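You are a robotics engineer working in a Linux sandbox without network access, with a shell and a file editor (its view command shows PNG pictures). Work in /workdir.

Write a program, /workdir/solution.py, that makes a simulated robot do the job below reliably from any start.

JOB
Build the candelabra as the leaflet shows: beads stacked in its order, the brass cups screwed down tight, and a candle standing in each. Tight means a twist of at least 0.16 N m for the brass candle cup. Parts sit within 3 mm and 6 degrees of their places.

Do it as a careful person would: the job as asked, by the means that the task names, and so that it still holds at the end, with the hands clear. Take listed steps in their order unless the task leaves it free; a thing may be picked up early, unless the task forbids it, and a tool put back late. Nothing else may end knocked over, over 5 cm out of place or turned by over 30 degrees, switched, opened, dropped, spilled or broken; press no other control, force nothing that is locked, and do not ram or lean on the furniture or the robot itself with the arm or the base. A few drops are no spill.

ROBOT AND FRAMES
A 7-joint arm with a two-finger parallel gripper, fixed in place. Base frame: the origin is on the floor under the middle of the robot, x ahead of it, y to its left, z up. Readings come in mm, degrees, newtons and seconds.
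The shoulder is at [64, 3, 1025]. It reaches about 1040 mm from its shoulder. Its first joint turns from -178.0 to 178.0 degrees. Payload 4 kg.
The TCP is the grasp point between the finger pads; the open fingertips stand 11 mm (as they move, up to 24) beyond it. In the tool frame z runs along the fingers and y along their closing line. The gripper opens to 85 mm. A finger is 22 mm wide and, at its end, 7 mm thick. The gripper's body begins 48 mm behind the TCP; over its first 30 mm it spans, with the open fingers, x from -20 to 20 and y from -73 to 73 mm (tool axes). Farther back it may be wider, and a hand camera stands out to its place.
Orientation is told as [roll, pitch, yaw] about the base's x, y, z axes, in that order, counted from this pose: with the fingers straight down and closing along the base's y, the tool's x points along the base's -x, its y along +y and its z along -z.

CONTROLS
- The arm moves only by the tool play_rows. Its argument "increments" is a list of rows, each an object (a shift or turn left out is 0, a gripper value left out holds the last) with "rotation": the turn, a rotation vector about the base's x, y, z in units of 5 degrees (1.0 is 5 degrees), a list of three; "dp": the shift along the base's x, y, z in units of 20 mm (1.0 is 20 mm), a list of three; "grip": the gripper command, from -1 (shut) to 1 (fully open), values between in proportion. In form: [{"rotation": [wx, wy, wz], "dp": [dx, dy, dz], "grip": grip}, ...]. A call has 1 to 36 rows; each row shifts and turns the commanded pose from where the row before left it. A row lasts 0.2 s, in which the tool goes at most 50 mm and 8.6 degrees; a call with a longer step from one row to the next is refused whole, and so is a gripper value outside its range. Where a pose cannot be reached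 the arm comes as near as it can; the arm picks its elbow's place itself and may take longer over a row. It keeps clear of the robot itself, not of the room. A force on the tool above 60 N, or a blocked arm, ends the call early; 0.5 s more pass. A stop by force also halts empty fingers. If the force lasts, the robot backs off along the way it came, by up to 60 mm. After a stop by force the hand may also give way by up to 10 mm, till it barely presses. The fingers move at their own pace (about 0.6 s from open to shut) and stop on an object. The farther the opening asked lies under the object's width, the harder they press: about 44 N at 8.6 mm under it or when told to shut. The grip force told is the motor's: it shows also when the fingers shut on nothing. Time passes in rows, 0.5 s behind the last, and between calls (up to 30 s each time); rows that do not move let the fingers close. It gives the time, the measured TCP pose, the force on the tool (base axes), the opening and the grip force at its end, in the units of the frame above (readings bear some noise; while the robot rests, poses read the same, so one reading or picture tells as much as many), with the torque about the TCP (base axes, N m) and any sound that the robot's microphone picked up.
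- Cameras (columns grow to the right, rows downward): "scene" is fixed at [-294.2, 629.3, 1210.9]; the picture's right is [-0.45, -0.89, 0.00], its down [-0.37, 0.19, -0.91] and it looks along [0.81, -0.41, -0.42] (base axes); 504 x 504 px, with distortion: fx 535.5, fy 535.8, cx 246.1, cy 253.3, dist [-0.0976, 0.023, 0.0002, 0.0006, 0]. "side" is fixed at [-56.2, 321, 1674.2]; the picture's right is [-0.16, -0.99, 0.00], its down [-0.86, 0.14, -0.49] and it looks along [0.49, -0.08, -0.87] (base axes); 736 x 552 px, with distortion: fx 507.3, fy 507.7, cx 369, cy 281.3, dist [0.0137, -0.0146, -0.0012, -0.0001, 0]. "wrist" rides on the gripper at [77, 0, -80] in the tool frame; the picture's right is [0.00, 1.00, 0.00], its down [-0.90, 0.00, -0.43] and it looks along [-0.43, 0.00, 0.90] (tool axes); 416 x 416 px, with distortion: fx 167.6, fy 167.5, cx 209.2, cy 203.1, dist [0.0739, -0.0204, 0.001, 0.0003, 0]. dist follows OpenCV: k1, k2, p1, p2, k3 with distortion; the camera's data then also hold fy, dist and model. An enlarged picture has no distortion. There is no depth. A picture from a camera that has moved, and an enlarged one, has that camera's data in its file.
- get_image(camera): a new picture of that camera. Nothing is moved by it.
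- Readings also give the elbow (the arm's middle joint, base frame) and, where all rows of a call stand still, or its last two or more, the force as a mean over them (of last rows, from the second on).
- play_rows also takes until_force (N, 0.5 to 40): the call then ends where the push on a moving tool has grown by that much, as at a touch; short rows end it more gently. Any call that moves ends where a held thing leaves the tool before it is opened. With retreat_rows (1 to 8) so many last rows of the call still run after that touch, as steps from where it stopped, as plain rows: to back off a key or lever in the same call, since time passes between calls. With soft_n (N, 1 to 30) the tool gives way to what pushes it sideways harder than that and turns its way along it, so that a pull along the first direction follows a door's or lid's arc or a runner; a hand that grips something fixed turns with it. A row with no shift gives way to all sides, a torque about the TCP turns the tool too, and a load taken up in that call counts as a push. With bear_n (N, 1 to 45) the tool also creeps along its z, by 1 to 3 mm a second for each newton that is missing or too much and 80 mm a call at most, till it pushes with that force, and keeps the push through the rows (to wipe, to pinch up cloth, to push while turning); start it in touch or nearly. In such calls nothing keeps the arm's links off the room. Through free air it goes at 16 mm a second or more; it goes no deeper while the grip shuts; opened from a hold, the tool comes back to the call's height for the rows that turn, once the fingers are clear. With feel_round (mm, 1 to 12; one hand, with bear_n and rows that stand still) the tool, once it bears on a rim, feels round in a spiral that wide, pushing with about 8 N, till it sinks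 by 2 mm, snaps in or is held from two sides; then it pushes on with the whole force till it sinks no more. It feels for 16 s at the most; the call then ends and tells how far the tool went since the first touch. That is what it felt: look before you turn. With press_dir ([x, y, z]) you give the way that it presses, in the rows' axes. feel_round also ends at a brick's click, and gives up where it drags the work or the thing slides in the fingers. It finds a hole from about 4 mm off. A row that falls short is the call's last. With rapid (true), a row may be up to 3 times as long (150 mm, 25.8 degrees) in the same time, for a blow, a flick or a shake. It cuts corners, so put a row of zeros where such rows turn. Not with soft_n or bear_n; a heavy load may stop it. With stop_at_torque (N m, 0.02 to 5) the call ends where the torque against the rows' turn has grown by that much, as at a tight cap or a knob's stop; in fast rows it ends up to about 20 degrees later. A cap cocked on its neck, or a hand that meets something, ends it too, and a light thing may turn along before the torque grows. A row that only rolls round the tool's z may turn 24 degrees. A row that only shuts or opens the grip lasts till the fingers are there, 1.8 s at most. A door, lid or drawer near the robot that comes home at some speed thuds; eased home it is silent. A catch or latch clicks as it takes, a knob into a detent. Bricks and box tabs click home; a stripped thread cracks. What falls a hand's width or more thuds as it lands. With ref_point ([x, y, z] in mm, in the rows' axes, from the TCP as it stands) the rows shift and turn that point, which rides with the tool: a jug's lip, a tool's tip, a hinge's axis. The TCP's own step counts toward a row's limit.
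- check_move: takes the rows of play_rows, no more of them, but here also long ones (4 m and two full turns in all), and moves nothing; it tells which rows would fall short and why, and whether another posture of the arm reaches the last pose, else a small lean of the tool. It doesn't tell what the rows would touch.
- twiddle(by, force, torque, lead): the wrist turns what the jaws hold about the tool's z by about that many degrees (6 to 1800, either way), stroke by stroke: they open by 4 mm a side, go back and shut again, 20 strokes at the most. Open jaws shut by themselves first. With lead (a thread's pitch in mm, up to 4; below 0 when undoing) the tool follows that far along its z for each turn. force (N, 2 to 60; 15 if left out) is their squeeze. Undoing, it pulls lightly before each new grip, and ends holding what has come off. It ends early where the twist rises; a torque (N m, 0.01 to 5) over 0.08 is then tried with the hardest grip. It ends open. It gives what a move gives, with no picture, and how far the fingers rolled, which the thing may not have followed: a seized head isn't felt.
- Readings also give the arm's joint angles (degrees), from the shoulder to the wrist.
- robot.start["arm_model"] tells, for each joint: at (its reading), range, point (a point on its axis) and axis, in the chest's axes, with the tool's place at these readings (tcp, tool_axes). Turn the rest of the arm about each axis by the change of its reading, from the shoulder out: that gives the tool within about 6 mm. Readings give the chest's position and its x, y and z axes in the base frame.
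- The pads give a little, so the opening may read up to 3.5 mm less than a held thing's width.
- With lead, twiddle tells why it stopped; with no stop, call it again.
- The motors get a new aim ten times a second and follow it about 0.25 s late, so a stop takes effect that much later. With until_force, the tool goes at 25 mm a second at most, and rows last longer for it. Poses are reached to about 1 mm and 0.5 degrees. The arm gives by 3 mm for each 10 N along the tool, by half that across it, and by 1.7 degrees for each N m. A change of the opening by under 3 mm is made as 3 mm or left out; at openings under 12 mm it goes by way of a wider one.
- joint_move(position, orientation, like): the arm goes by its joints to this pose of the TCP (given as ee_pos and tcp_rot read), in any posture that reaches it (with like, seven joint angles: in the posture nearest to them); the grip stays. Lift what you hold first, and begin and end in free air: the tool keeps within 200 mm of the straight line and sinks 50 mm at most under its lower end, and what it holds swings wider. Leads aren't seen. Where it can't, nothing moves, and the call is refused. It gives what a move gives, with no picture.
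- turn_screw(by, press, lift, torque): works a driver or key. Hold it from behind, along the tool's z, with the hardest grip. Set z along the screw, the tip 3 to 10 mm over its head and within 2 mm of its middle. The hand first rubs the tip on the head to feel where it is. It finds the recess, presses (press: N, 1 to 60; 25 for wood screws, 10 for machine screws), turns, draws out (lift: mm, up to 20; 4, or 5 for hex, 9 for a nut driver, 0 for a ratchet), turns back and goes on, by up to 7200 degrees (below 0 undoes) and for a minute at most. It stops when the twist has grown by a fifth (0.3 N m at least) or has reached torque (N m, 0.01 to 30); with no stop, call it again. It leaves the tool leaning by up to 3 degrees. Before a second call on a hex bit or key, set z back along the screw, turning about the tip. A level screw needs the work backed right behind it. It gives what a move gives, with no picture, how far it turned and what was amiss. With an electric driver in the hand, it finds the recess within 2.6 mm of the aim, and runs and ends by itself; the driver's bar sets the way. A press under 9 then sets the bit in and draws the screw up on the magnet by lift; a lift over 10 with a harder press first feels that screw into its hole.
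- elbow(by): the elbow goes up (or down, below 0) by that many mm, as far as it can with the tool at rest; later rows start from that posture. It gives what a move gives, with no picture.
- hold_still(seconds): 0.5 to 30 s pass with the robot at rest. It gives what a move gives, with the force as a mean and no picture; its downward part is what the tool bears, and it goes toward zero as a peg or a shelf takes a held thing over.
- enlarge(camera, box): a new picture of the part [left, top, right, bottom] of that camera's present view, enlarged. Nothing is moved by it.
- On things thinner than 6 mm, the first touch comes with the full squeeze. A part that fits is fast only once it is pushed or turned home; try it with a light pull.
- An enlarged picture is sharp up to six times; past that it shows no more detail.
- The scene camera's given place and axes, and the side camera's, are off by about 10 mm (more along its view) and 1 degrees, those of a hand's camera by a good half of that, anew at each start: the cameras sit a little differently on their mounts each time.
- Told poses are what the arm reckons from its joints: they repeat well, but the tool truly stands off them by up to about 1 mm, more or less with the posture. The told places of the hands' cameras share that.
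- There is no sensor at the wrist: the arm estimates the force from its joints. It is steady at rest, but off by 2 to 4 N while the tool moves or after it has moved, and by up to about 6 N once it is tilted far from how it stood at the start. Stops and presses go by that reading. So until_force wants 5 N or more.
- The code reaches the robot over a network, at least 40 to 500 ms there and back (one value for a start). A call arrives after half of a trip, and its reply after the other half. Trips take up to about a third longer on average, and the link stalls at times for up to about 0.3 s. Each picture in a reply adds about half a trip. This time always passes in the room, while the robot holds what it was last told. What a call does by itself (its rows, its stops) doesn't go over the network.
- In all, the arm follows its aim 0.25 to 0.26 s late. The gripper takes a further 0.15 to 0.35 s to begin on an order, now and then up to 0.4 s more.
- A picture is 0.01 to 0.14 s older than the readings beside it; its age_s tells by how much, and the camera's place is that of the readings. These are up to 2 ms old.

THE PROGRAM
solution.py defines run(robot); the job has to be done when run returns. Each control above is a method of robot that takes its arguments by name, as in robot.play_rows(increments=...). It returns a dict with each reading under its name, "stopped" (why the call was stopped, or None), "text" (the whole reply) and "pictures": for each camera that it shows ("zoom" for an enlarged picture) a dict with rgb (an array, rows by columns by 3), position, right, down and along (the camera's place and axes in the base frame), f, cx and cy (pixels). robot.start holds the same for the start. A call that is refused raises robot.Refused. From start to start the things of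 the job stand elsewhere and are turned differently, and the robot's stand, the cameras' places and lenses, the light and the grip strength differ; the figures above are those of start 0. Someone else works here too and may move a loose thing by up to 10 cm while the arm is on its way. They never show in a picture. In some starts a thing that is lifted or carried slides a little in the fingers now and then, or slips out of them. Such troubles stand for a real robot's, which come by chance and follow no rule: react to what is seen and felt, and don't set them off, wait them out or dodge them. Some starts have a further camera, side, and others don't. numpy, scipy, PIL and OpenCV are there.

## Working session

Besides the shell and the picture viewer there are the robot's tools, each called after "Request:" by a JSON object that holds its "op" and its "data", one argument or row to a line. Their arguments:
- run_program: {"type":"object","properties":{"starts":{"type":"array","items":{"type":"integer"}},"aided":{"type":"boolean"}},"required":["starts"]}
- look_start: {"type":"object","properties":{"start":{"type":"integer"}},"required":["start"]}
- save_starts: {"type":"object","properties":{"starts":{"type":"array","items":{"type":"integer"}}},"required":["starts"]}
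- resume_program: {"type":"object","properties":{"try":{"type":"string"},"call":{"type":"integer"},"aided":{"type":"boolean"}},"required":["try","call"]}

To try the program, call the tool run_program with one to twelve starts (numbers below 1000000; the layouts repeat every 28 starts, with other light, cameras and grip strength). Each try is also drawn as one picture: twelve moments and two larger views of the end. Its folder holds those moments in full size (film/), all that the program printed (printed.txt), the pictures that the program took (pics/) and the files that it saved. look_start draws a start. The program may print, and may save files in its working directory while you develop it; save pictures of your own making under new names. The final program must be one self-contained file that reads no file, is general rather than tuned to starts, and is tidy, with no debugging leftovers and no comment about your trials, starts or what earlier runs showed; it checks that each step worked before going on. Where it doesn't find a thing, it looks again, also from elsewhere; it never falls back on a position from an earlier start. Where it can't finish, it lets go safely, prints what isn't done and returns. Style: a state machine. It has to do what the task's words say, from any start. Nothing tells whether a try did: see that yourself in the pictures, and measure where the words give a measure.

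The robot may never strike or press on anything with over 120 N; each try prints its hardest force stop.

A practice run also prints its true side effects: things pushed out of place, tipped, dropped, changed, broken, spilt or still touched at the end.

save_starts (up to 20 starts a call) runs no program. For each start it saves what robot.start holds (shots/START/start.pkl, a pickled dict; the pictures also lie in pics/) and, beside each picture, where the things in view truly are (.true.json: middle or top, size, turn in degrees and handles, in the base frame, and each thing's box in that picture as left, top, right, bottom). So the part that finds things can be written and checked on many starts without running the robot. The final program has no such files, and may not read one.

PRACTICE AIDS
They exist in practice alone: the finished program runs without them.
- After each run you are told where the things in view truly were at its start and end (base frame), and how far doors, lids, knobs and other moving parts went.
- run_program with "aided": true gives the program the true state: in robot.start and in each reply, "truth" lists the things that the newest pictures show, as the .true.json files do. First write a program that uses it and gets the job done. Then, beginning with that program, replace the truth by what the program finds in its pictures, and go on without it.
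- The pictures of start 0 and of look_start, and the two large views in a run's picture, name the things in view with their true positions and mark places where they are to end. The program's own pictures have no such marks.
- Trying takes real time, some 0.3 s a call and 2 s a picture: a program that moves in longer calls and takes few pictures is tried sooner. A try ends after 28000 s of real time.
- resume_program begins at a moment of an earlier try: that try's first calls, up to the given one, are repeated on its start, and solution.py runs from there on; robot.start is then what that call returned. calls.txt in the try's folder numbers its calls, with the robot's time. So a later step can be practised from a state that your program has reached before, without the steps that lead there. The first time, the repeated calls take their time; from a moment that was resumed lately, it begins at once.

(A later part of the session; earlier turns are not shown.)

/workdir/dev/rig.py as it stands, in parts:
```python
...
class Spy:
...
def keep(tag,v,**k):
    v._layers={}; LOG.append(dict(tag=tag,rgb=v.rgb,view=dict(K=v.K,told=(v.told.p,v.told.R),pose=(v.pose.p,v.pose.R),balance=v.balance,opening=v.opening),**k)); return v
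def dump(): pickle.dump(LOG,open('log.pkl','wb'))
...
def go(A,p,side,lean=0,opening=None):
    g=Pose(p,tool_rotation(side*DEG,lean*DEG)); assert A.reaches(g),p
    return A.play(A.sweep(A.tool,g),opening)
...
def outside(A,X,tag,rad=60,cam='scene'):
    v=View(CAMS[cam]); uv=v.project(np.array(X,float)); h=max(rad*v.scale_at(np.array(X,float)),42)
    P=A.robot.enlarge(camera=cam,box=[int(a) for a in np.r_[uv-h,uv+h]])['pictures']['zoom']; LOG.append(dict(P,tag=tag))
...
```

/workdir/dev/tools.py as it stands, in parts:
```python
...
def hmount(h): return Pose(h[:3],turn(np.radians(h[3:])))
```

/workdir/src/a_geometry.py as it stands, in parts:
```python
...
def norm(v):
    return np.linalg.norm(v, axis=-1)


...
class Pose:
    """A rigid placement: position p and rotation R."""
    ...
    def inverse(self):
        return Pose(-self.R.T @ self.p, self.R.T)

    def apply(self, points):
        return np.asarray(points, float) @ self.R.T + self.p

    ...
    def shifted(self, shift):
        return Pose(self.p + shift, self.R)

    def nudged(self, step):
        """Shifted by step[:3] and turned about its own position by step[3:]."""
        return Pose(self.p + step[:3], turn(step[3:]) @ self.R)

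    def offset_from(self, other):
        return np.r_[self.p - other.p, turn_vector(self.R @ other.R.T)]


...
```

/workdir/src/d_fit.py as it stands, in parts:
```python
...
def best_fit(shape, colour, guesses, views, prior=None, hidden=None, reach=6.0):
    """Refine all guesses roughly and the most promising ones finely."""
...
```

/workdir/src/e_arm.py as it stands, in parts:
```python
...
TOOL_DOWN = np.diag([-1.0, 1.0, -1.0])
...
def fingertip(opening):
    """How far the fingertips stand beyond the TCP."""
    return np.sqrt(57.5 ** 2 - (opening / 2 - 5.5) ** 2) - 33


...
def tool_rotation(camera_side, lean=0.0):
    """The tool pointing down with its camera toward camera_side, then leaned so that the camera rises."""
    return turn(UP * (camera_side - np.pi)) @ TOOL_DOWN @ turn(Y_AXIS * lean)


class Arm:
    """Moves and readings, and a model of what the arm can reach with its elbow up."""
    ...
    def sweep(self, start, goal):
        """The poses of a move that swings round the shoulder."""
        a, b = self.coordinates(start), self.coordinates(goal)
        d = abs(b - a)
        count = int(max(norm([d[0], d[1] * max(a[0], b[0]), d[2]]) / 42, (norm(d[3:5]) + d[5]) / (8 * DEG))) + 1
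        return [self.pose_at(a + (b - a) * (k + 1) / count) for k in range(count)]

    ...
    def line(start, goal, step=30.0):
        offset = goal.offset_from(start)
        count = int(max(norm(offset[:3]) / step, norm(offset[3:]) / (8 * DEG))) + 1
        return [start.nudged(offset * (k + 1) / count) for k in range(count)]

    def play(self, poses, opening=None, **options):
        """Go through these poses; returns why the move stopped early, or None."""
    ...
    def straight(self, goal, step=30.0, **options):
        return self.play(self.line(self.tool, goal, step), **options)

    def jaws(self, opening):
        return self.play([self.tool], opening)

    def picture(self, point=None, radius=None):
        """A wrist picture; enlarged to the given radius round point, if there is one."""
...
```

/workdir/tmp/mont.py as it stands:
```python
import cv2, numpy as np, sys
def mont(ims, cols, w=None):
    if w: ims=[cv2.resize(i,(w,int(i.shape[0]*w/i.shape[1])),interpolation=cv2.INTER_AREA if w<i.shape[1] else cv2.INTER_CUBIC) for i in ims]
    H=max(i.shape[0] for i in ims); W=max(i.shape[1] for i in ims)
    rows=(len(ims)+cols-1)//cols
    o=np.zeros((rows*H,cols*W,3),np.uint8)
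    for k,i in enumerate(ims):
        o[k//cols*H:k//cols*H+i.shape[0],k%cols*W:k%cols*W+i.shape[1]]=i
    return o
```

```bash
cd /workdir; cat src/e_arm.py; cat dev/tools.py dev/rig.py; cat solution.py
```

```text
# ----------------------------------------------------------------------------- the arm and its hand

TOOL_DOWN = np.diag([-1.0, 1.0, -1.0])
CAMERA_LEAN = 25.48 * DEG
CAMERA = Pose([76.95, 0, -79.6], np.array([[0, 1, 0], [-np.cos(CAMERA_LEAN), 0, -np.sin(CAMERA_LEAN)],
                                           [-np.sin(CAMERA_LEAN), 0, np.cos(CAMERA_LEAN)]]).T)
FULL_OPENING = 85.0


def fingertip(opening):
    """How far the fingertips stand beyond the TCP."""
    return np.sqrt(57.5 ** 2 - (opening / 2 - 5.5) ** 2) - 33


def hand_boxes(opening):
    """The hand as (low, high) boxes in the tool frame; the last three lie behind the camera."""
    inner, tip = opening / 2, fingertip(opening)
    finger = [((-11, inner, tip - 38), (11, inner + 7.5, tip)),
              ((-8, inner + 7, tip - 38), (8, inner + 14, tip - 6)),
              ((-14, inner - 1, tip - 55), (14, inner + 32, tip - 38)),
              ((-20, min(inner, 10), -102), (20, max(inner + 32, 56 + 0.2 * opening), tip - 55 - 0.12 * opening))]
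    mirrored = [((a[0], -b[1], a[2]), (b[0], -a[1], b[2])) for a, b in finger]
    body = [((-20, -40, -102), (20, 40, -48)),
            ((-55, -19, -126), (-28, 19, -79)),
            ((-42, -42, -320), (42, 42, -100)),
            ((62, -15, -120), (100, 15, -78)),
            ((30, -46, -170), (80, 46, -108))]
    return [(np.array(a, float), np.array(b, float)) for a, b in finger + mirrored + body]


def tool_rotation(camera_side, lean=0.0):
    """The tool pointing down with its camera toward camera_side, then leaned so that the camera rises."""
    return turn(UP * (camera_side - np.pi)) @ TOOL_DOWN @ turn(Y_AXIS * lean)


class Arm:
    """Moves and readings, and a model of what the arm can reach with its elbow up."""

    def __init__(self, robot):
        self.robot = robot
        start, model = robot.start, robot.start["arm_model"]
        points = np.array(model["point"])
        self.shoulder = np.array(start["chest position"]) + [points[0, 0], points[0, 1], points[1, 2]]
        self.upper, self.lower = norm(points[3] - points[1]), norm(points[5] - points[3])
        self.hand = norm(model["tcp"] - points[5])
        self.lens = start["pictures"]["wrist"]
        self.mount, self.balance = Pose(), np.ones(3)
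        self.read(start)

    def read(self, reply):
        turned = Rotation.from_euler("xyz", reply["tcp_rot"], degrees=True).as_matrix()
        self.tool = Pose(reply["ee_pos"], turned @ TOOL_DOWN)
        self.joints = np.array(reply["joint angles"]) * DEG
        self.opening = reply["grip_width"]
        self.force = np.array(reply.get("mean force", reply["ft_force"]))
        return reply

    def posture(self, tool):
        """The joint angles for this pose, or None where the wrist is out of reach."""
        wrist = tool.p - self.hand * tool.axis - self.shoulder
        span = norm(wrist)
        if not 270 < span < self.upper + self.lower - 7:
            return None
        elbow = np.arccos((span ** 2 - self.upper ** 2 - self.lower ** 2) / (2 * self.upper * self.lower))
        lift = np.arctan2(norm(wrist[:2]), wrist[2]) - np.arctan2(
            self.lower * np.sin(elbow), self.upper + self.lower * np.cos(elbow))
        M = (turn(UP * azimuth(wrist)) @ turn(Y_AXIS * (lift + elbow))).T @ tool.R
        return np.array([azimuth(wrist), lift, 0, elbow, -np.arctan2(M[1, 2], M[0, 2]),
                         np.arccos(np.clip(M[2, 2], -1, 1)), -np.arctan2(-M[2, 1], M[2, 0])])

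    def reaches(self, tool):
        q = self.posture(tool)
        return q is not None and 15 * DEG < q[5] < 112 * DEG and abs(q[4]) < 100 * DEG and abs(q[6]) < 160 * DEG

    def coordinates(self, tool):
        """Radius, azimuth, height, lean (two values) and spin, in which moves stay clear of the joints' ends."""
        out = tool.p - self.shoulder
        lean = swing(-UP, tool.axis)
        facing = azimuth(out - self.hand * tool.axis)
        spin = facing + wrap(azimuth(lean.T @ tool.R[:, 0]) - facing)
        return np.r_[norm(out[:2]), azimuth(out), tool.p[2], turn_vector(lean)[:2], spin]

    def pose_at(self, c):
        p = self.shoulder + c[0] * heading(c[1])
        return Pose([p[0], p[1], c[2]], turn([c[3], c[4], 0]) @ tool_rotation(c[5]))

    def sweep(self, start, goal):
        """The poses of a move that swings round the shoulder."""
        a, b = self.coordinates(start), self.coordinates(goal)
        d = abs(b - a)
        count = int(max(norm([d[0], d[1] * max(a[0], b[0]), d[2]]) / 42, (norm(d[3:5]) + d[5]) / (8 * DEG))) + 1
        return [self.pose_at(a + (b - a) * (k + 1) / count) for k in range(count)]

    @staticmethod
    def line(start, goal, step=30.0):
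        offset = goal.offset_from(start)
        count = int(max(norm(offset[:3]) / step, norm(offset[3:]) / (8 * DEG))) + 1
        return [start.nudged(offset * (k + 1) / count) for k in range(count)]

    def play(self, poses, opening=None, **options):
        """Go through these poses; returns why the move stopped early, or None."""
        for first in range(0, len(poses), 36):
            chunk = [self.tool] + poses[first:first + 36]
            rows = []
            for a, b in zip(chunk, chunk[1:]):
                offset = b.offset_from(a)
                rows.append({"dp": (offset[:3] / 20).tolist(), "rotation": (offset[3:] / (5 * DEG)).tolist()})
            if opening is not None:
                rows[0]["grip"] = float(np.clip(2 * opening / FULL_OPENING - 1, -1, 1))
            reply = self.read(self.robot.play_rows(increments=rows, **options))
            if reply["stopped"]:
                return reply["stopped"]
            if norm(self.tool.p - chunk[-1].p) > 8 and not options:
                return "fell short"
        return None

    def straight(self, goal, step=30.0, **options):
        return self.play(self.line(self.tool, goal, step), **options)

    def jaws(self, opening):
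        return self.play([self.tool], opening)

    def picture(self, point=None, radius=None):
        """A wrist picture; enlarged to the given radius round point, if there is one."""
        if point is None:
            picture = self.robot.get_image(camera="wrist")["pictures"]["wrist"]
        else:
            lens, side = self.lens, self.lens["rgb"].shape[0]
            local = (self.tool @ CAMERA @ self.mount).local(point)
            flat = local[:2] / local[2]
            k1, k2 = lens["dist"][:2]
            middle = [lens["cx"], lens["cy"]] + lens["f"] * flat * (1 + k1 * flat @ flat + k2 * (flat @ flat) ** 2)
            half = np.clip(lens["f"] * radius / local[2] * (1 + 0.5 * flat @ flat), side / 12, side / 2)
            middle = np.clip(middle, half, side - half)
            box = np.round(np.r_[middle - half, middle + half]).astype(int).tolist()
            picture = self.robot.enlarge(camera="wrist", box=box)["pictures"]["zoom"]
        view = View(picture, self.mount, self.balance)
        view.tool, view.opening = view.told @ CAMERA.inverse(), self.opening
        return view

import sys,glob,pickle,time,json,os
sys.path.insert(0,'/workdir/tmp')
from mont import mont
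for _f in sorted(glob.glob('/workdir/src/*.py')): exec(compile(open(_f).read(),_f,'exec'))
np.set_printoptions(precision=2,suppress=True,linewidth=200)
def draw(view,shape,pose,creases=False,im=None,k=1,normals=False):
    if im is None: im=cv2.resize(view.rgb[:,:,::-1].copy(),None,fx=k,fy=k,interpolation=cv2.INTER_CUBIC)
    P,N,K=model_edges(shape,pose,view,1.5,creases)
    for p,n,kk in zip((view.project(P)+.5)*k-.5,N,K):
        if abs(p).max()>1e4: continue
        cv2.circle(im,(int(p[0]*16),int(p[1]*16)),10,[(0,255,0),(255,255,0),(255,0,255)][kk],-1,cv2.LINE_AA,4)
        if normals: cv2.line(im,tuple(p.astype(int)),tuple((p+8*n).astype(int)),(255,255,255))
    return im
def put(im,s,row=0): cv2.putText(im,s,(3,14+15*row),0,.45,(0,0,0),3); cv2.putText(im,s,(3,14+15*row),0,.45,(0,255,255),1); return im
def save(ims,cols,w=None,name='a'): cv2.imwrite(f'/workdir/tmp/{name}.png',mont(ims,cols,w))
def hmount(h): return Pose(h[:3],turn(np.radians(h[3:])))
"""experiment rig"""
import sys; sys.path.insert(0,'/workdir/dev')
from tools import *
class Spy:
    def __init__(s,robot): s._r=robot; s.start=robot.start; s.Refused=robot.Refused; s.quiet=False; s.n=0; s.last=robot.start
    def __getattr__(s,n):
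        f=getattr(s._r,n)
        def g(**k):
            r=f(**k); s.n+=1; s.last=r
            if 'ee_pos' in r and not s.quiet:
                extra={a:b for a,b in r.items() if a not in ('text','pictures','truth','chest position','chest axes','elbow','joint angles',"joints allow a turn about the tool's z of",'ee_pos','tcp_rot','ft_force','moment','grip_width','gripper_force','t') and b is not None}
                print(f"#{s.n} {n} t={r['t']} p={r['ee_pos']} r={r['tcp_rot']} F={r['ft_force']} M={r['moment']} w={r['grip_width']} g={r['gripper_force']}",extra,{a:b for a,b in k.items() if a!='increments'})
            return r
        return g
LOG=[]
def keep(tag,v,**k):
    v._layers={}; LOG.append(dict(tag=tag,rgb=v.rgb,view=dict(K=v.K,told=(v.told.p,v.told.R),pose=(v.pose.p,v.pose.R),balance=v.balance,opening=v.opening),**k)); return v
def dump(): pickle.dump(LOG,open('log.pkl','wb'))
def unkeep(P):
    d=P['view']; K=d['K']; R=d['told'][1]
    v=View(dict(rgb=P['rgb'],position=d['told'][0],right=R[:,0],down=R[:,1],along=R[:,2],f=K[0,0],fy=K[1,1],cx=K[0,2],cy=K[1,2]),None,d['balance'])
    v.pose=Pose(*d['pose']); v.tool=v.told@CAMERA.inverse(); v.opening=d['opening']; return v
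def go(A,p,side,lean=0,opening=None):
    g=Pose(p,tool_rotation(side*DEG,lean*DEG)); assert A.reaches(g),p
    return A.play(A.sweep(A.tool,g),opening)
def home(A):
    A.straight(Pose([*A.tool.p[:2],1080],A.tool.R)); az=azimuth(A.tool.p-A.shoulder)
    g=Pose(A.tool.p,tool_rotation(az+2.2))
    A.read(A.robot.joint_move(position=g.p.tolist(),orientation=Rotation.from_matrix(g.R@TOOL_DOWN).as_euler('xyz',degrees=True).tolist(),like=(A.posture(g)/DEG).tolist()))
def outside(A,X,tag,rad=60,cam='scene'):
    v=View(CAMS[cam]); uv=v.project(np.array(X,float)); h=max(rad*v.scale_at(np.array(X,float)),42)
    P=A.robot.enlarge(camera=cam,box=[int(a) for a in np.r_[uv-h,uv+h]])['pictures']['zoom']; LOG.append(dict(P,tag=tag))
CAMS=pickle.load(open('/workdir/shots/7/start.pkl','rb'))['pictures']
import sys; sys.path.insert(0,'/workdir/dev')
from rig import *
def run(robot):
    A=Arm(Spy(robot)); A.mount=hmount(np.array([4.73,-2.55,-4.19,0.2,-0.03,0.04])); A.balance=np.array([.97,.98,1.05])
    try: main(A)
    finally: dump()
def main(A):
    home(A)
    go(A,[560,20,850],60,0,opening=30)
    for k in range(8):
        d=[.3,.3,.3,.3,-.6,-.6,0,0][k]
        r=A.robot.play_rows(increments=[{'dp':[d/20,0,0]}]); A.read(r)
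        print('   cam',A.picture().tool.p)
    A.straight(A.tool.shifted([0,0,-65])); A.straight(A.tool.shifted([0,0,-20]),step=2,until_force=6)
    A.read(A.robot.hold_still(seconds=.5)); print('tip',A.tool.p[2]-fingertip(A.opening))
    A.straight(A.tool.shifted([0,0,1]));A.straight(A.tool.shifted([0,0,1]));A.straight(A.tool.shifted([0,0,1]))
    A.straight(Pose([560,20,960],A.tool.R))
    for name,shape,col,c,rod,side in (('cone',CONE,'red',[526,-374,761],[651.6,67.6,856],-90),('ball',BALL,'yellow',[730,-228,763],[651.6,67.6,856],-90),('disc',DISC,'red',[581,189,757],[651.6,67.6,856],90),('hex',HEXAGON,'purple',[645,-390,759],[651.3,-32.5,906],-109)):
        c=np.array(c,float); V=[]
        go(A,[*(c-10*heading(side*DEG))[:2],950],side,15,opening=85)
        V.append(keep(name,A.picture(c,35)))
        go(A,[*c[:2],830],side); V.append(keep(name,A.picture(c,35)))
        f=best_fit(shape,col,[Pose(c,turn(UP*a)) for a in (0,.35,.7)],V); print(name,f.pose.p,f.pose.axis,f.score,f.support)
        z=max(751,f.pose.p[2]+shape.grip_band[0]-5)+fingertip(shape.width)
        g=Pose([*f.pose.p[:2],z],tool_rotation(side*DEG))
        A.straight(g.shifted([0,0,25]),opening=shape.width+14); A.straight(g,step=5,until_force=10)
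        A.jaws(0); held=A.tool.inverse()@f.pose
        A.straight(A.tool.shifted([0,0,30])); v=keep(name+' held',A.picture(A.tool.apply(held.p),35))
        f2=best_fit(shape,col,[v.tool@held],[v]); h2=v.tool.inverse()@f2.pose; print('held',held.p,held.axis,h2.p,h2.axis,f2.score,f2.support)
        A.straight(Pose([*A.tool.p[:2],970],A.tool.R))
        go(A,[*rod[:2],970],90)
        z=rod[2]-shape.bottom+held.p[2]
        A.straight(Pose([*rod[:2],z+8],tool_rotation(90*DEG))); v=keep(name+' over',A.picture(A.tool.apply(held.p),45))
        f2=best_fit(shape,col,[v.tool@held],[v]); h2=v.tool.inverse()@f2.pose; print('held',h2.p,h2.axis,f2.score,f2.support)
        A.straight(Pose([*rod[:2],z+3],tool_rotation(90*DEG)))
        for dz in (-10,-10,-20):
            A.straight(Pose([*rod[:2],max(A.tool.p[2]+dz,rod[2]-42)],tool_rotation(90*DEG)),step=4,until_force=10)
        outside(A,rod,name)
        A.jaws(shape.width+12); outside(A,rod,name)
        A.straight(Pose([*rod[:2],970],A.tool.R))
```

```bash
cd /workdir; cat dev/cal0.py dev/cal1.py; cat tmp/showlog.py; cat tmp/mont.py; tail -30 runs/008_start7/printed.txt | cut -c1-330; tail -5 runs/008_start7/calls.txt | cut -c1-200
```

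```text
from ex import *
import sys
from scipy.optimize import least_squares
class View:
    def __init__(s,P):
        s.rgb=P['rgb']; s.f=P['f']; s.c=np.array([P['cx'],P['cy']]); s.pos0=np.array(P['position'],float)
        s.R0=Rot.from_matrix(np.array([P['right'],P['down'],P['along']]).T).as_matrix(); s.set(np.zeros(7))
    def set(s,h):
        s.pos=s.pos0+s.R0@h[:3]; s.R=s.R0@rv(np.radians(h[3:6])); s.ff=s.f*(1+h[6]/100 if len(h)>6 else 1)
    def proj(s,X):
        c=(X-s.pos)@s.R; return c[...,:2]/c[...,2:]*s.ff+s.c
    def ray(s,uv):
        d=np.concatenate([(uv-s.c)/s.ff,np.ones(uv.shape[:-1]+(1,))],-1)@s.R.T
        return d/np.linalg.norm(d,axis=-1,keepdims=True)
def ortho(v,c,half,res,z):
    g=np.arange(-half,half,res); X,Y=np.meshgrid(c[0]+g,c[1]+g)
    uv=v.proj(np.stack([X,Y,np.full_like(X,z)],-1)).astype(np.float32)
    return cv2.remap(v.rgb,uv[...,0],uv[...,1],cv2.INTER_CUBIC)
def calib(V,c,free=6):
    sift=cv2.SIFT_create(contrastThreshold=.03,enable_precise_upscale=True); F=[]; res=.6
    for v in V:
        o=ortho(v,c,170,res,779.); k,d=sift.detectAndCompute(cv2.cvtColor(o,cv2.COLOR_RGB2GRAY),None)
        xy=np.array([a.pt for a in k])*res-170+c[:2]
        F.append((xy,d,v.proj(np.c_[xy,np.full(len(xy),779.)])))
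    M=[]
    for i in range(len(V)):
        for j in range(i):
            ms=[a for a,b in cv2.BFMatcher().knnMatch(F[i][1],F[j][1],k=2) if a.distance<.75*b.distance]
            a=np.array([m.queryIdx for m in ms]); b=np.array([m.trainIdx for m in ms])
            H,inl=cv2.findHomography(F[i][0][a],F[j][0][b],cv2.RANSAC,.8); inl=inl.ravel()>0
            M.append((i,j,F[i][2][a[inl]],F[j][2][b[inl]]))
    print([len(m[2]) for m in M])
    def hit(v,uv,pl):
        n=np.array([pl[1]/100,pl[2]/100,1]); d=v.ray(uv); t=((np.array([c[0],c[1],pl[0]])-v.pos)@n)/(d@n); return v.pos+d*t[:,None]
    def f(x):
        h=np.zeros(7); h[:free]=x[3:]
        for v in V: v.set(h)
        return np.concatenate([(hit(V[i],a,x)-hit(V[j],b,x))[:,:2].ravel() for i,j,a,b in M])
    r=least_squares(f,np.r_[779,0,0,np.zeros(free)],loss='soft_l1',f_scale=.3)
    e=f(r.x); print(r.x,'rms',e.std())
    print([tuple(np.round((hit(V[i],a,r.x)-hit(V[j],b,r.x))[:,:2].mean(0),2).tolist()) for i,j,a,b in M if j==0])
    return r.x
if __name__=='__main__':
    L=pickle.load(open('/workdir/runs/004_start0/log.pkl','rb'))
    V=[View(P) for P in L if P['tag']=='calz']
    c=np.array([589,308,779.])
    for free in (7,6):
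        for v in V: v.set(np.zeros(7))
        x=calib(V,c,free)
    sys.path.insert(0,'/workdir/tmp'); from mont import mont
    cv2.imwrite('/workdir/tmp/a.png',mont([ortho(v,c,170,.6,x[0])[:,:,::-1] for v in V],4,480))
    for sub in ([1,2,3,4],[2,3,4,5],[1,3,5,6],[0,2,4,6]):
        for v in V: v.set(np.zeros(7))
        calib([V[i] for i in sub],c)
from cal0 import *
def tracks(V,c):
    sift=cv2.SIFT_create(contrastThreshold=.03,enable_precise_upscale=True); F=[]; res=.6
    for v in V:
        o=ortho(v,c,170,res,779.); k,d=sift.detectAndCompute(cv2.cvtColor(o,cv2.COLOR_RGB2GRAY),None)
        xy=np.array([a.pt for a in k])*res-170+c[:2]
        F.append((xy,d,v.proj(np.c_[xy,np.full(len(xy),779.)])))
    ref=int(np.argmin([v.R[2,2] for v in V])); obs=[]
    for i in range(len(V)):
        ms=[a for a,b in cv2.BFMatcher().knnMatch(F[i][1],F[ref][1],k=2) if a.distance<.75*b.distance]
        a=np.array([m.queryIdx for m in ms]); b=np.array([m.trainIdx for m in ms])
        H,inl=cv2.findHomography(F[i][0][a],F[ref][0][b],cv2.RANSAC,.6); inl=inl.ravel()>0
        obs.append((b[inl],F[i][2][a[inl]]))
    cnt=np.bincount(np.concatenate([np.unique(o[0]) for i,o in enumerate(obs) if i!=ref]),minlength=len(F[ref][0]))
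    keep=np.argsort(-cnt)[:150]; idx=-np.ones(len(cnt),int); idx[keep]=np.arange(150)
    return F[ref][0][keep],[(idx[b][idx[b]>=0],uv[idx[b]>=0]) for b,uv in obs]
def ba(V,xy,obs,c,freef=False,st=.4,sr=.06,show=True):
    n=len(V); m=len(xy)
    def f(x):
        h=x[:7].copy(); pl=x[7:10]; d=x[10:10+6*n].reshape(n,6); P=x[10+6*n:].reshape(m,2)
        X=np.c_[P,pl[0]+(P-c[:2])@pl[1:]/100]; out=[]
        for v,(i,uv),e in zip(V,obs,d):
            v.set(h); v.pos=v.pos+e[:3]; v.R=rv(np.radians(e[3:]))@v.R
            out.append((v.proj(X[i])-uv).ravel()/.25)
        return np.concatenate(out+[(d/np.r_[st,st,st,sr,sr,sr]).ravel(),[h[6]*(.01 if freef else 1000)]])
    x=np.r_[np.zeros(7),779,0,0,np.zeros(6*n),xy.ravel()]
    for it in range(4):
        r=f(x); J=np.array([(f(x+1e-4*e)-r)/1e-4 for e in np.eye(len(x))]).T
        w=np.ones(len(r)); 
        if it>0: w[:-6*n-1]=1/(1+(r[:-6*n-1]/2)**2)
        H=J.T@(J*w[:,None]); x=x-np.linalg.solve(H,J.T@(w*r))
    r=f(x); sd=np.sqrt(np.diag(np.linalg.inv(H)))
    print('h',x[:7],'plane',x[7:10],'sd',sd[:10],'px',np.median(abs(r[:-6*n-1]))*.25*1.48)
    d=x[10:10+6*n].reshape(n,6)
    if show: print(d.std(0))
    return x,d
if __name__=='__main__':
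  for run,c in (('005_start9',[428,436,779.]),('005_start7',[651,-33,779.])):
    L=pickle.load(open(f'/workdir/runs/{run}/log.pkl','rb'))
    V=[View(P) for P in L if P['tag']=='calz']; c=np.array(c)
    xy,obs=tracks(V,c); print([len(o[0]) for o in obs])
    ba(V,xy,obs,c,True); x,d=ba(V,xy,obs,c)
    print(np.c_[d,[P['R'][:,2] for P in L]][::2])
    rng=np.random.default_rng(0)
    for k in range(5):
        sub=np.arange(k,30,5); ba([V[i] for i in sub],xy,[obs[i] for i in sub]+[],c,show=False) if len(set(np.concatenate([obs[i][0] for i in sub])))==150 else print('skip')
import sys,pickle; sys.path.insert(0,'/workdir/tmp')
from mont import *
L=pickle.load(open(sys.argv[1],'rb')); sel=eval(sys.argv[2]); cols=int(sys.argv[3]) if len(sys.argv)>3 else 5
ims=[]
for i,P in enumerate(L):
    if sel(i,P['tag']):
        im=P['rgb'][:,:,::-1].copy(); cv2.putText(im,f"{i} {P['tag']}",(3,14),0,.5,(0,255,0),1); ims.append(im)
cv2.imwrite('/workdir/tmp/a.png',mont(ims,cols,w=int(sys.argv[4]) if len(sys.argv)>4 else None))
import cv2, numpy as np, sys
def mont(ims, cols, w=None):
    if w: ims=[cv2.resize(i,(w,int(i.shape[0]*w/i.shape[1])),interpolation=cv2.INTER_AREA if w<i.shape[1] else cv2.INTER_CUBIC) for i in ims]
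    H=max(i.shape[0] for i in ims); W=max(i.shape[1] for i in ims)
    rows=(len(ims)+cols-1)//cols
    o=np.zeros((rows*H,cols*W,3),np.uint8)
    for k,i in enumerate(ims):
        o[k//cols*H:k//cols*H+i.shape[0],k%cols*W:k%cols*W+i.shape[1]]=i
    return o
#76 play_rows t=123.6 p=[581.8, 189.4, 803.7] r=[0.3, -0.1, -90.3] F=[-0.6, 1.5, -0.2] M=[-0.08, -0.05, 0.02] w=45.1 g=21.9 {} {}
held [-0.58 -0.03 15.79] [-0.02 -0.   -1.  ] [-0.09  0.18 15.98] [-0.04 -0.   -1.  ] 71.30670066371214 0.8086660171684602
#78 play_rows t=126.1 p=[580.8, 188.9, 970.2] r=[0.3, -0.1, -90.3] F=[-1.1, 0.6, 0.4] M=[0.0, -0.15, 0.02] w=45.1 g=21.7 {} {}
#79 play_rows t=127.8 p=[652.2, 68.2, 969.2] r=[0.1, 0.1, -90.1] F=[-1.3, 0.4, -0.7] M=[-0.04, -0.2, -0.01] w=45.1 g=21.8 {} {}
#80 play_rows t=129.2 p=[651.9, 66.9, 888.5] r=[0.2, -0.1, -90.2] F=[-0.7, -0.2, 1.3] M=[0.22, -0.13, 0.08] w=45.1 g=21.8 {} {}
held [ 0.03  0.15 15.85] [-0.04 -0.   -1.  ] 67.64084015212774 0.7522225900417884
#82 play_rows t=130.7 p=[651.3, 67.6, 881.8] r=[-0.3, 0.3, -89.7] F=[-1.5, 1.5, 1.4] M=[-0.14, -0.22, 0.17] w=45.1 g=21.7 {} {}
#83 play_rows t=132.1 p=[651.9, 67.1, 872.4] r=[0.1, -0.1, -90.2] F=[-0.8, 0.1, 1.0] M=[0.04, -0.13, 0.18] w=45.1 g=22.0 {} {'until_force': 10}
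#84 play_rows t=133.6 p=[651.8, 68.1, 862.3] r=[0.1, 0.0, -90.2] F=[-1.2, 0.6, 0.9] M=[0.05, -0.31, 0.13] w=45.1 g=21.7 {} {'until_force': 10}
#85 play_rows t=135.5 p=[651.9, 68.1, 856.8] r=[0.1, 0.0, -89.7] F=[-0.5, 0.9, 1.3] M=[-0.03, -0.11, 0.1] w=45.1 g=21.5 {'stopped': "stopped in row 5: the force on the tool changed by as much as was asked; the commanded pose now lies on the row's line, as far along as the tool got", 'stopped in row 5': "the force on the tool cha
#87 play_rows t=137.3 p=[651.9, 68.1, 856.8] r=[0.1, 0.0, -89.7] F=[-0.3, 1.0, 1.2] M=[-0.01, -0.1, 0.1] w=58.5 g=0.1 {'mean force': [-0.41, 0.95, 1.29]} {}
#89 play_rows t=139.4 p=[651.0, 67.6, 970.2] r=[0.2, 0.0, -89.7] F=[-0.9, 0.2, -1.0] M=[0.11, -0.13, 0.03] w=58.5 g=0.2 {} {}
#90 play_rows t=145.6 p=[648.7, -381.1, 951.9] r=[-0.5, 14.8, 70.7] F=[-0.6, 1.5, -0.3] M=[-0.05, 0.0, 0.05] w=85.1 g=0.1 {} {}
#92 play_rows t=148.2 p=[644.7, -388.7, 829.8] r=[0.1, 0.4, 71.3] F=[-1.2, 0.4, -0.1] M=[0.01, -0.15, 0.03] w=85.1 g=0.1 {} {}
hex [ 645.14 -389.67  757.75] [-0.01  0.02  1.  ] 67.86998319761861 0.9222561531170225
#94 play_rows t=150.1 p=[645.3, -390.2, 797.6] r=[0.2, -0.2, 70.8] F=[-0.4, 1.7, 0.6] M=[-0.1, 0.0, 0.17] w=52.5 g=0.1 {} {}
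#95 play_rows t=152.6 p=[645.9, -390.3, 774.9] r=[-0.1, -0.1, 71.2] F=[-0.1, 0.2, 0.6] M=[0.02, 0.11, 0.05] w=52.5 g=0.1 {} {'until_force': 10}
#96 play_rows t=154.8 p=[645.8, -390.2, 774.9] r=[0.0, -0.1, 71.1] F=[0.0, 0.2, 0.6] M=[0.02, 0.13, 0.07] w=44.0 g=21.9 {'mean force': [-0.07, 0.27, 0.58]} {}
#97 play_rows t=156.7 p=[645.9, -389.1, 804.4] r=[-0.1, -0.1, 71.2] F=[-1.3, 0.0, -0.8] M=[0.15, -0.16, -0.08] w=44.0 g=21.8 {} {}
held [-0.26  0.79 17.16] [-0.02  0.01 -1.  ] [ 0.18  0.13 16.44] [-0.02  0.   -1.  ] 58.72568439490329 0.6786533700334716
#99 play_rows t=160.7 p=[643.6, -389.4, 941.5] r=[-0.4, 0.0, 71.1] F=[-0.5, -0.6, -0.3] M=[0.11, 0.01, 0.0] w=44.0 g=21.8 {'out of reach, approached as far as the arm can': 'row 6 (row 6: joint 4 at its end (1 is at the shoulder); short by 28.0 mm and 0.0 degrees)'} {}
#100 play_rows t=166.6 p=[651.6, -31.6, 969.8] r=[-0.1, 0.1, -89.7] F=[-0.6, 0.1, 0.3] M=[0.07, -0.11, 0.03] w=44.0 g=21.9 {} {}
#101 play_rows t=167.8 p=[651.6, -33.1, 941.5] r=[0.2, -0.1, -90.3] F=[-1.1, 0.7, 0.3] M=[-0.01, 0.01, 0.03] w=44.0 g=21.8 {} {}
held [ 0.52  0.18 16.16] [-0.02 -0.01 -1.  ] 65.62569663713661 0.7171028784031235
#103 play_rows t=169.4 p=[650.7, -32.4, 935.7] r=[0.1, -0.1, -89.8] F=[-1.0, 0.5, 0.9] M=[0.12, -0.13, 0.13] w=44.0 g=22.3 {} {}
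#104 play_rows t=170.8 p=[651.7, -32.4, 926.0] r=[-0.3, 0.2, -89.8] F=[-2.4, -0.7, 1.0] M=[0.13, -0.36, 0.08] w=44.0 g=21.8 {} {'until_force': 10}
#105 play_rows t=172.2 p=[650.9, -32.6, 916.2] r=[0.1, -0.1, -90.1] F=[-1.1, 1.5, 1.4] M=[-0.22, -0.14, 0.12] w=44.0 g=21.9 {} {'until_force': 10}
#106 play_rows t=174.3 p=[651.7, -32.6, 895.6] r=[0.0, -0.2, -90.2] F=[-1.3, -0.2, 0.9] M=[-0.09, -0.01, 0.19] w=44.0 g=21.8 {} {'until_force': 10}
#108 play_rows t=176.2 p=[651.9, -32.2, 896.1] r=[0.1, -0.2, -90.2] F=[-1.2, 0.3, 1.2] M=[0.04, -0.21, 0.18] w=50.7 g=0.1 {'mean force': [-1.26, 0.02, 0.97]} {}
#110 play_rows t=178.2 p=[651.2, -32.7, 971.0] r=[0.1, -0.1, -90.1] F=[-0.6, 0.4, -1.0] M=[0.02, -0.1, -0.01] w=50.7 g=0.1 {} {}
106 174.3 s play_rows
107 174.6 s enlarge
108 176.2 s play_rows
109 176.6 s enlarge
110 178.2 s play_rows
```

View /workdir/start0/pics/000_scene.png

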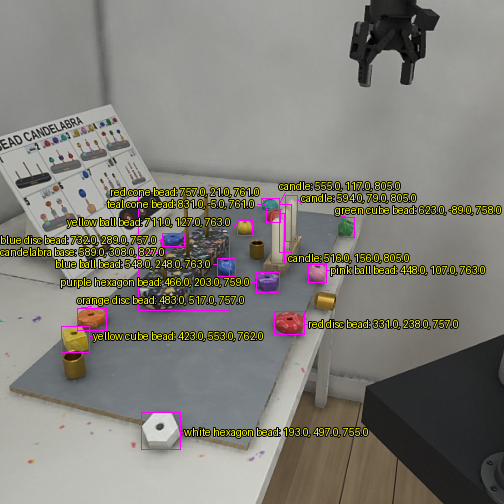

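View /workdir/runs/003_start13/pics/007_zoom.png

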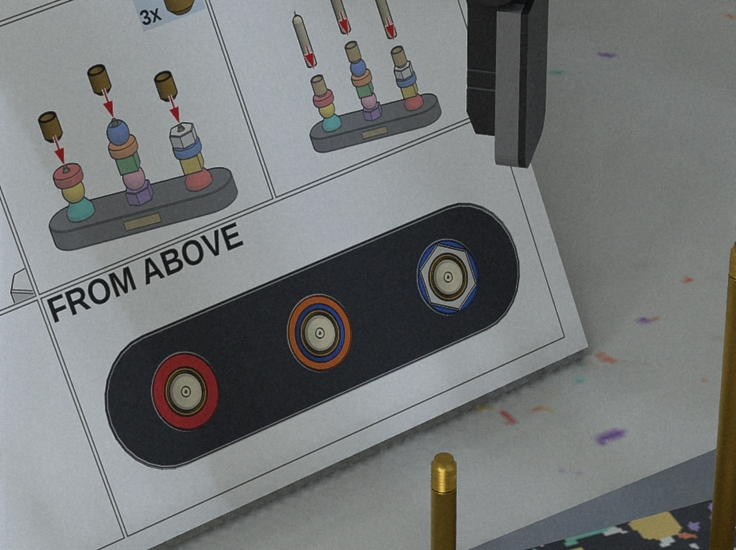

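```bash
cd /workdir; ls runs/003_start13/pics; python -c "
import cv2,numpy as np
im=cv2.imread('runs/003_start13/pics/007_zoom.png')
c=im[220:335,390:505]; c=cv2.resize(c,None,fx=7,fy=7,interpolation=cv2.INTER_CUBIC)
d=im[40:260,30:260]; d=cv2.resize(d,(842,805),interpolation=cv2.INTER_CUBIC)
cv2.imwrite('tmp/a.png',np.hstack([c,d]))
"; python -c "
import json
d=json.load(open('shots/7/pics/'+[f for f in __import__('os').listdir('shots/7/pics') if f.endswith('scene.true.json')][0]))
print(json.dumps(d)[:3000])"
```

```text
000_scene.json
000_scene.png
000_side.json
000_side.png
000_wrist.json
000_wrist.png
001_zoom.json
001_zoom.png
002_zoom.json
002_zoom.png
003_zoom.json
003_zoom.png
004_zoom.json
004_zoom.png
005_zoom.json
005_zoom.png
006_zoom.json
006_zoom.png
007_zoom.json
007_zoom.png
008_zoom.json
008_zoom.png
009_zoom.json
009_zoom.png
010_zoom.json
010_zoom.png
011_zoom.json
011_zoom.png
013_wrist.json
013_wrist.png
{"time_s": 0.0, "things": [{"name": "candelabra base", "centre": [651.0, -33.0, 827.0], "size": [310.0, 80.0, 157.0], "yaw": -90.0, "tilt": 0, "foot_top_z": [749.0, 906.0], "box": [202, 230, 309, 313]}, {"name": "teal cone bead", "centre": [545.0, -140.0, 761.0], "size": [44.0, 44.0, 24.0], "yaw": -175.0, "tilt": 0, "foot_top_z": [749.0, 773.0], "box": [312, 281, 330, 296]}, {"name": "yellow ball bead", "centre": [730.0, -228.0, 763.0], "size": [35.0, 35.0, 28.0], "yaw": 18.0, "tilt": 0, "foot_top_z": [749.0, 777.0], "box": [291, 246, 300, 259]}, {"name": "red disc bead", "centre": [581.0, 189.0, 757.0], "size": [46.0, 46.0, 16.0], "yaw": -50.0, "tilt": 0, "foot_top_z": [749.0, 765.0], "box": [186, 324, 209, 343]}, {"name": "purple hexagon bead", "centre": [645.0, -390.0, 759.0], "size": [38.0, 44.0, 20.0], "yaw": 71.0, "tilt": 0, "foot_top_z": [749.0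, 769.0], "box": [346, 243, 362, 254]}, {"name": "pink ball bead", "centre": [744.0, -29.0, 763.0], "size": [35.0, 35.0, 28.0], "yaw": -91.0, "tilt": 0, "foot_top_z": [749.0, 777.0], "box": [228, 265, 242, 278]}, {"name": "green cube bead", "centre": [432.0, -429.0, 762.0], "size": [30.0, 30.0, 26.0], "yaw": -14.0, "tilt": 0, "foot_top_z": [749.0, 775.0], "box": [418, 261, 437, 277]}, {"name": "orange disc bead", "centre": [658.0, 266.0, 757.0], "size": [46.0, 46.0, 16.0], "yaw": 86.0, "tilt": 0, "foot_top_z": [749.0, 765.0], "box": [135, 321, 158, 339]}, {"name": "blue ball bead", "centre": [653.0, 182.0, 763.0], "size": [35.0, 35.0, 28.0], "yaw": -155.0, "tilt": 0, "foot_top_z": [749.0, 777.0], "box": [174, 307, 191, 323]}, {"name": "red cone bead", "centre": [526.0, -374.0, 761.0], "size": [44.0, 44.0, 24.0], "yaw": 100.0, "tilt": 0, "foot_top_z": [749.0, 773.0], "box": [376, 258, 394, 271]}, {"name": "yellow cube bead", "centre": [567.0, 97.0, 762.0], "size": [30.0, 30.0, 26.0], "yaw": 158.0, "tilt": 0, "foot_top_z": [749.0, 775.0], "box": [229, 309, 246, 328]}, {"name": "blue disc bead", "centre": [469.0, -298.0, 757.0], "size": [46.0, 46.0, 16.0], "yaw": 107.0, "tilt": 0, "foot_top_z": [749.0, 765.0], "box": [376, 274, 396, 287]}, {"name": "white hexagon bead", "centre": [633.0, 381.0, 755.0], "size": [38.0, 44.0, 20.0], "yaw": -73.0, "tilt": 17, "foot_top_z": [739.0, 772.0], "box": [86, 346, 112, 370]}, {"name": "candle", "centre": [491.0, -87.0, 805.0], "size": [22.0, 22.0, 104.0], "yaw": -90.0, "tilt": 0, "foot_top_z": [753.0, 857.0], "box": [318, 264, 331, 303]}, {"name": "candle", "centre": [491.0, -142.0, 805.0], "size": [22.0, 22.0, 104.0], "yaw": -90.0, "tilt": 0, "foot_top_z": [753.0, 857.0], "box": [335, 256, 347, 295]}, {"name": "candle", "centre": [491.0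, -197.0, 805.0], "size": [22.0, 22.0, 104.0], "yaw": -90.0, "tilt": 0, "foot_top_z": [753.0, 857.0], "box": [350, 249, 363, 288]}]}
```

View /workdir/tmp/a.png

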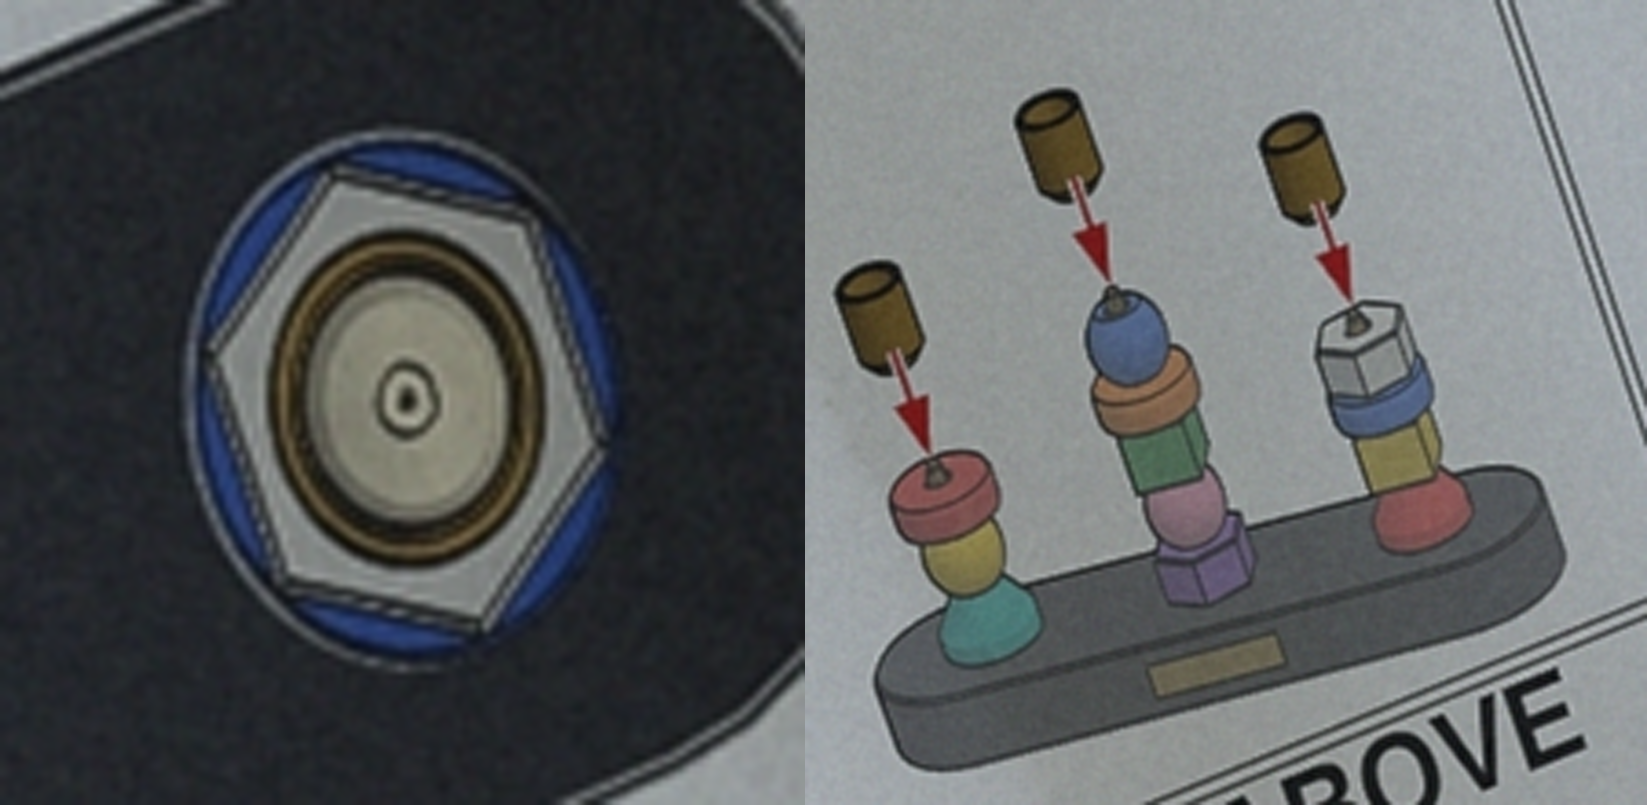

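```bash
cd /workdir; python - <<'E'
import re
s=open('src/e_arm.py').read()
s=s.replace('''        self.read(start)

    def read(self, reply):
        turned = Rotation.from_euler("xyz", reply["tcp_rot"], degrees=True).as_matrix()
        self.tool = Pose(reply["ee_pos"], turned @ TOOL_DOWN)
''','''        self.read(start)

    def read(self, reply):
        turned = Rotation.from_euler("xyz", reply["tcp_rot"], degrees=True).as_matrix()
        self.aim = self.tool = Pose(reply["ee_pos"], turned @ TOOL_DOWN)
''')
s=s.replace('''            chunk = [self.tool] + poses[first:first + 36]''','''            chunk = [self.aim] + poses[first:first + 36]''')
s=s.replace('''            if norm(self.tool.p - chunk[-1].p) > 8 and not options:
                return "fell short"
''','''            miss = self.tool.offset_from(chunk[-1])
            if norm(miss[:3]) > 8 and not options:
                return "fell short"
            if norm(miss[:3]) < 2 and norm(miss[3:]) < DEG:
                self.aim = chunk[-1].nudged(0.25 * miss)
''')
s=s.replace("self.line(self.tool, goal, step)","self.line(self.aim, goal, step)").replace("return self.play([self.tool], opening)","return self.play([self.aim], opening)")
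open('src/e_arm.py','w').write(s)
E
cat > solution.py <<'E'
import sys; sys.path.insert(0,'/workdir/dev')
from rig import *
def run(robot):
    st=pickle.load(open('/workdir/shots/7/start.pkl','rb'))
    R=Spy(robot); cur=robot.start; R.start=st
    A=Arm(R); A.read(cur); A.mount=hmount(np.array([4.73,-2.55,-4.19,0.2,-0.03,0.04])); A.balance=np.array([.97,.98,1.05])
    try: main(A)
    finally: dump()
def main(A):
    c=np.array([460,128,765.]); rod=np.array([651.6,67.6,856]); V=[]
    for side,lean,d in ((90,15,200),(0,10,130),(-90,10,130),(130,10,130),(90,0,70)):
        g=Pose(c,tool_rotation(side*DEG,lean*DEG)); g=g.shifted(-g.axis*d)
        A.straight(Pose([*A.tool.p[:2],max(A.tool.p[2],950)],A.tool.R)) if d>100 else None
        A.play(A.sweep(A.tool,Pose([*g.p[:2],950],g.R)),85); A.straight(g)
        V.append(keep('cup',A.picture(c,35)))
    f=best_fit(CUP,'brass',[Pose(c)],V); print('cup',f.pose.p,f.pose.axis,f.score,f.support)
    g=Pose([*f.pose.p[:2],749+9+fingertip(30)],tool_rotation(90*DEG))
    A.straight(g.shifted([0,0,30]),opening=46); A.straight(g,step=5,until_force=10)
    A.jaws(0); held=A.tool.inverse()@f.pose
    A.straight(A.aim.shifted([0,0,30])); v=keep('cup held',A.picture(A.tool.apply(held.p),35))
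    f2=best_fit(CUP,'brass',[v.tool@held],[v]); h2=v.tool.inverse()@f2.pose; print('held',held.p,held.axis,h2.p,h2.axis,f2.score,f2.support)
    A.straight(Pose([*A.tool.p[:2],950],A.tool.R)); go(A,[*rod[:2],950],90)
    z=rod[2]+9+fingertip(30)
    A.straight(Pose([*rod[:2],z+5],tool_rotation(90*DEG))); keep('over',A.picture(rod,40)); outside(A,rod,'over',40)
    A.straight(Pose([*rod[:2],z-9],tool_rotation(90*DEG)),step=1,until_force=6); keep('touch',A.picture(rod,40)); outside(A,rod,'touch',40)
    print('cup bottom - rod top',A.tool.p[2]-z)
E
```

```text
(no output)
```

Request:
{"op": "resume_program", "data": {
  "try": "008_start7",
  "call": 110,
  "aided": true
}}

```text
start 7: the program ran to its end; ended at 228 s after 32 calls; force stops 0; side effects: cb cup0 is still touched; picture: runs/009_start7/film.png
truly, at the start (base frame, mm): candelabra base middle [651.0, -33.0, 827.0], turned -90.0 degrees; teal cone bead middle [545.0, -140.0, 761.0], turned -175.0 degrees; yellow ball bead middle [730.0, -228.0, 763.0], turned 18.0 degrees; red disc bead middle [581.0, 189.0, 757.0], turned -50.0 degrees; purple hexagon bead middle [645.0, -390.0, 759.0], turned 71.0 degrees; pink ball bead middle [744.0, -29.0, 763.0], turned -91.0 degrees; green cube bead middle [432.0, -429.0, 762.0], turned -14.0 degrees; orange disc bead middle [658.0, 266.0, 757.0], turned 86.0 degrees; blue ball bead middle [653.0, 182.0, 763.0], turned -155.0 degrees; red cone bead middle [526.0, -374.0, 761.0], turned 100.0 degrees; yellow cube bead middle [567.0, 97.0, 762.0], turned 158.0 degrees; blue disc bead middle [469.0, -298.0, 757.0], turned 107.0 degrees; white hexagon bead middle [633.0, 381.0, 755.0], turned -73.0 degrees; candle middle [491.0, -87.0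, 805.0], turned -90.0 degrees; candle middle [491.0, -142.0, 805.0], turned -90.0 degrees; candle middle [491.0, -197.0, 805.0], turned -90.0 degrees
truly, at the end (base frame, mm): candelabra base middle [651.0, -32.0, 827.0], turned -90.0 degrees; teal cone bead middle [545.0, -140.0, 761.0], turned -175.0 degrees; yellow ball bead middle [652.0, 68.0, 819.0], turned -167.0 degrees; red disc bead middle [652.0, 68.0, 841.0], turned -49.0 degrees; purple hexagon bead middle [651.0, -33.0, 791.0], turned -91.0 degrees; pink ball bead middle [744.0, -29.0, 763.0], turned -91.0 degrees; green cube bead middle [432.0, -429.0, 762.0], turned -14.0 degrees; orange disc bead middle [658.0, 266.0, 757.0], turned 86.0 degrees; blue ball bead middle [653.0, 183.0, 763.0], turned -155.0 degrees; red cone bead middle [651.0, 67.0, 793.0], turned -74.0 degrees; yellow cube bead middle [567.0, 97.0, 762.0], turned 158.0 degrees; blue disc bead middle [469.0, -298.0, 757.0], turned 107.0 degrees; white hexagon bead middle [633.0, 381.0, 755.0], turned -73.0 degrees; candle middle [491.0, -87.0, 805.0], turned -90.0 degrees; candle middle [491.0, -142.0, 805.0], turned -90.0 degrees; candle middle [491.0, -197.0, 805.0], turned -90.0 degrees
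 950.4] r=[0.1, 9.8, 89.9] F=[-1.7, 0.0, 0.2] M=[0.03, -0.18, 0.0] w=85.1 g=0.1 {} {}
#11 play_rows t=195.8 p=[460.5, 150.3, 892.2] r=[0.2, 9.9, 90.0] F=[-1.5, 0.8, 0.7] M=[0.09, -0.15, 0.22] w=85.1 g=0.1 {} {}
#13 play_rows t=197.4 p=[460.1, 150.4, 950.9] r=[0.0, 9.7, 90.0] F=[-1.4, 0.9, 0.6] M=[0.05, -0.18, 0.18] w=85.1 g=0.0 {} {}
#14 play_rows t=204.3 p=[475.1, 111.5, 951.4] r=[0.2, 10.3, -49.9] F=[-1.8, 0.7, 0.2] M=[-0.13, -0.23, -0.03] w=85.1 g=0.0 {} {}
#15 play_rows t=205.7 p=[473.7, 111.3, 893.3] r=[0.0, 10.0, -50.1] F=[-0.2, 0.4, -0.1] M=[0.03, -0.02, 0.1] w=85.1 g=0.0 {} {}
#17 play_rows t=208.4 p=[459.8, 128.3, 950.7] r=[0.2, -0.2, -90.2] F=[-1.1, 1.0, 0.1] M=[-0.03, -0.17, 0.03] w=85.1 g=0.0 {} {}
#18 play_rows t=210.1 p=[459.1, 128.9, 835.2] r=[0.0, 0.0, -90.0] F=[-0.5, 0.2, 1.3] M=[0.11, -0.02, 0.15] w=85.1 g=0.0 {} {}
cup [456.6  131.36 770.22] [ 0.16 -0.    0.99] -30.346829650001403 0.0431583115556154
#20 play_rows t=212.2 p=[456.6, 131.4, 812.2] r=[0.1, 0.1, -90.1] F=[0.3, 0.5, 0.9] M=[-0.01, 0.02, 0.07] w=46.2 g=0.0 {} {}
#21 play_rows t=214.3 p=[456.8, 131.7, 781.7] r=[0.1, 0.1, -90.1] F=[-0.9, 0.3, 1.4] M=[0.08, -0.1, 0.13] w=46.2 g=0.1 {} {'until_force': 10}
#22 play_rows t=216.3 p=[457.0, 131.6, 782.1] r=[0.1, 0.1, -90.1] F=[-1.0, 0.8, 1.9] M=[-0.06, -0.18, 0.08] w=28.5 g=22.0 {'mean force': [-1.27, 0.68, 1.99]} {}
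#23 play_rows t=217.5 p=[456.8, 131.4, 812.0] r=[0.1, 0.1, -90.1] F=[-0.8, 0.3, -1.6] M=[-0.05, -0.01, -0.08] w=28.5 g=21.2 {} {}
held [-0.26 -0.42 11.88] [-0.    0.16 -0.99] [ 5.02 -0.31  7.89] [-0.18  0.16 -0.97] -29.69737903820306 0.10892162347042107
#25 play_rows t=219.9 p=[456.3, 131.3, 950.1] r=[0.1, 0.1, -90.1] F=[-0.6, 1.2, -1.5] M=[-0.12, -0.15, -0.12] w=28.5 g=21.3 {} {}
#26 play_rows t=221.9 p=[651.6, 67.2, 949.1] r=[-0.1, 0.1, -90.1] F=[-0.2, 1.0, -2.3] M=[-0.17, 0.0, 0.05] w=28.5 g=21.6 {} {}
#27 play_rows t=223.1 p=[652.7, 67.7, 894.4] r=[0.0, 0.0, -90.0] F=[-1.1, 1.9, 0.3] M=[-0.21, -0.12, 0.11] w=28.5 g=21.4 {} {}
#30 play_rows t=226.9 p=[652.3, 67.3, 888.9] r=[-0.1, 0.1, -90.0] F=[-0.9, 1.8, 1.4] M=[-0.12, -0.11, 0.14] w=28.5 g=21.9 {'stopped': "stopped in row 11: the force on the tool changed by as much as was asked; the commanded pose now lies on the row's line, as far along as the tool got", 'stopped in row 11': "the force on the tool changed by as much as was asked; the commanded pose now lies on the row's line, as far along as the tool got"} {'until_force': 6}
cup bottom - rod top 0.19021248496869703
```

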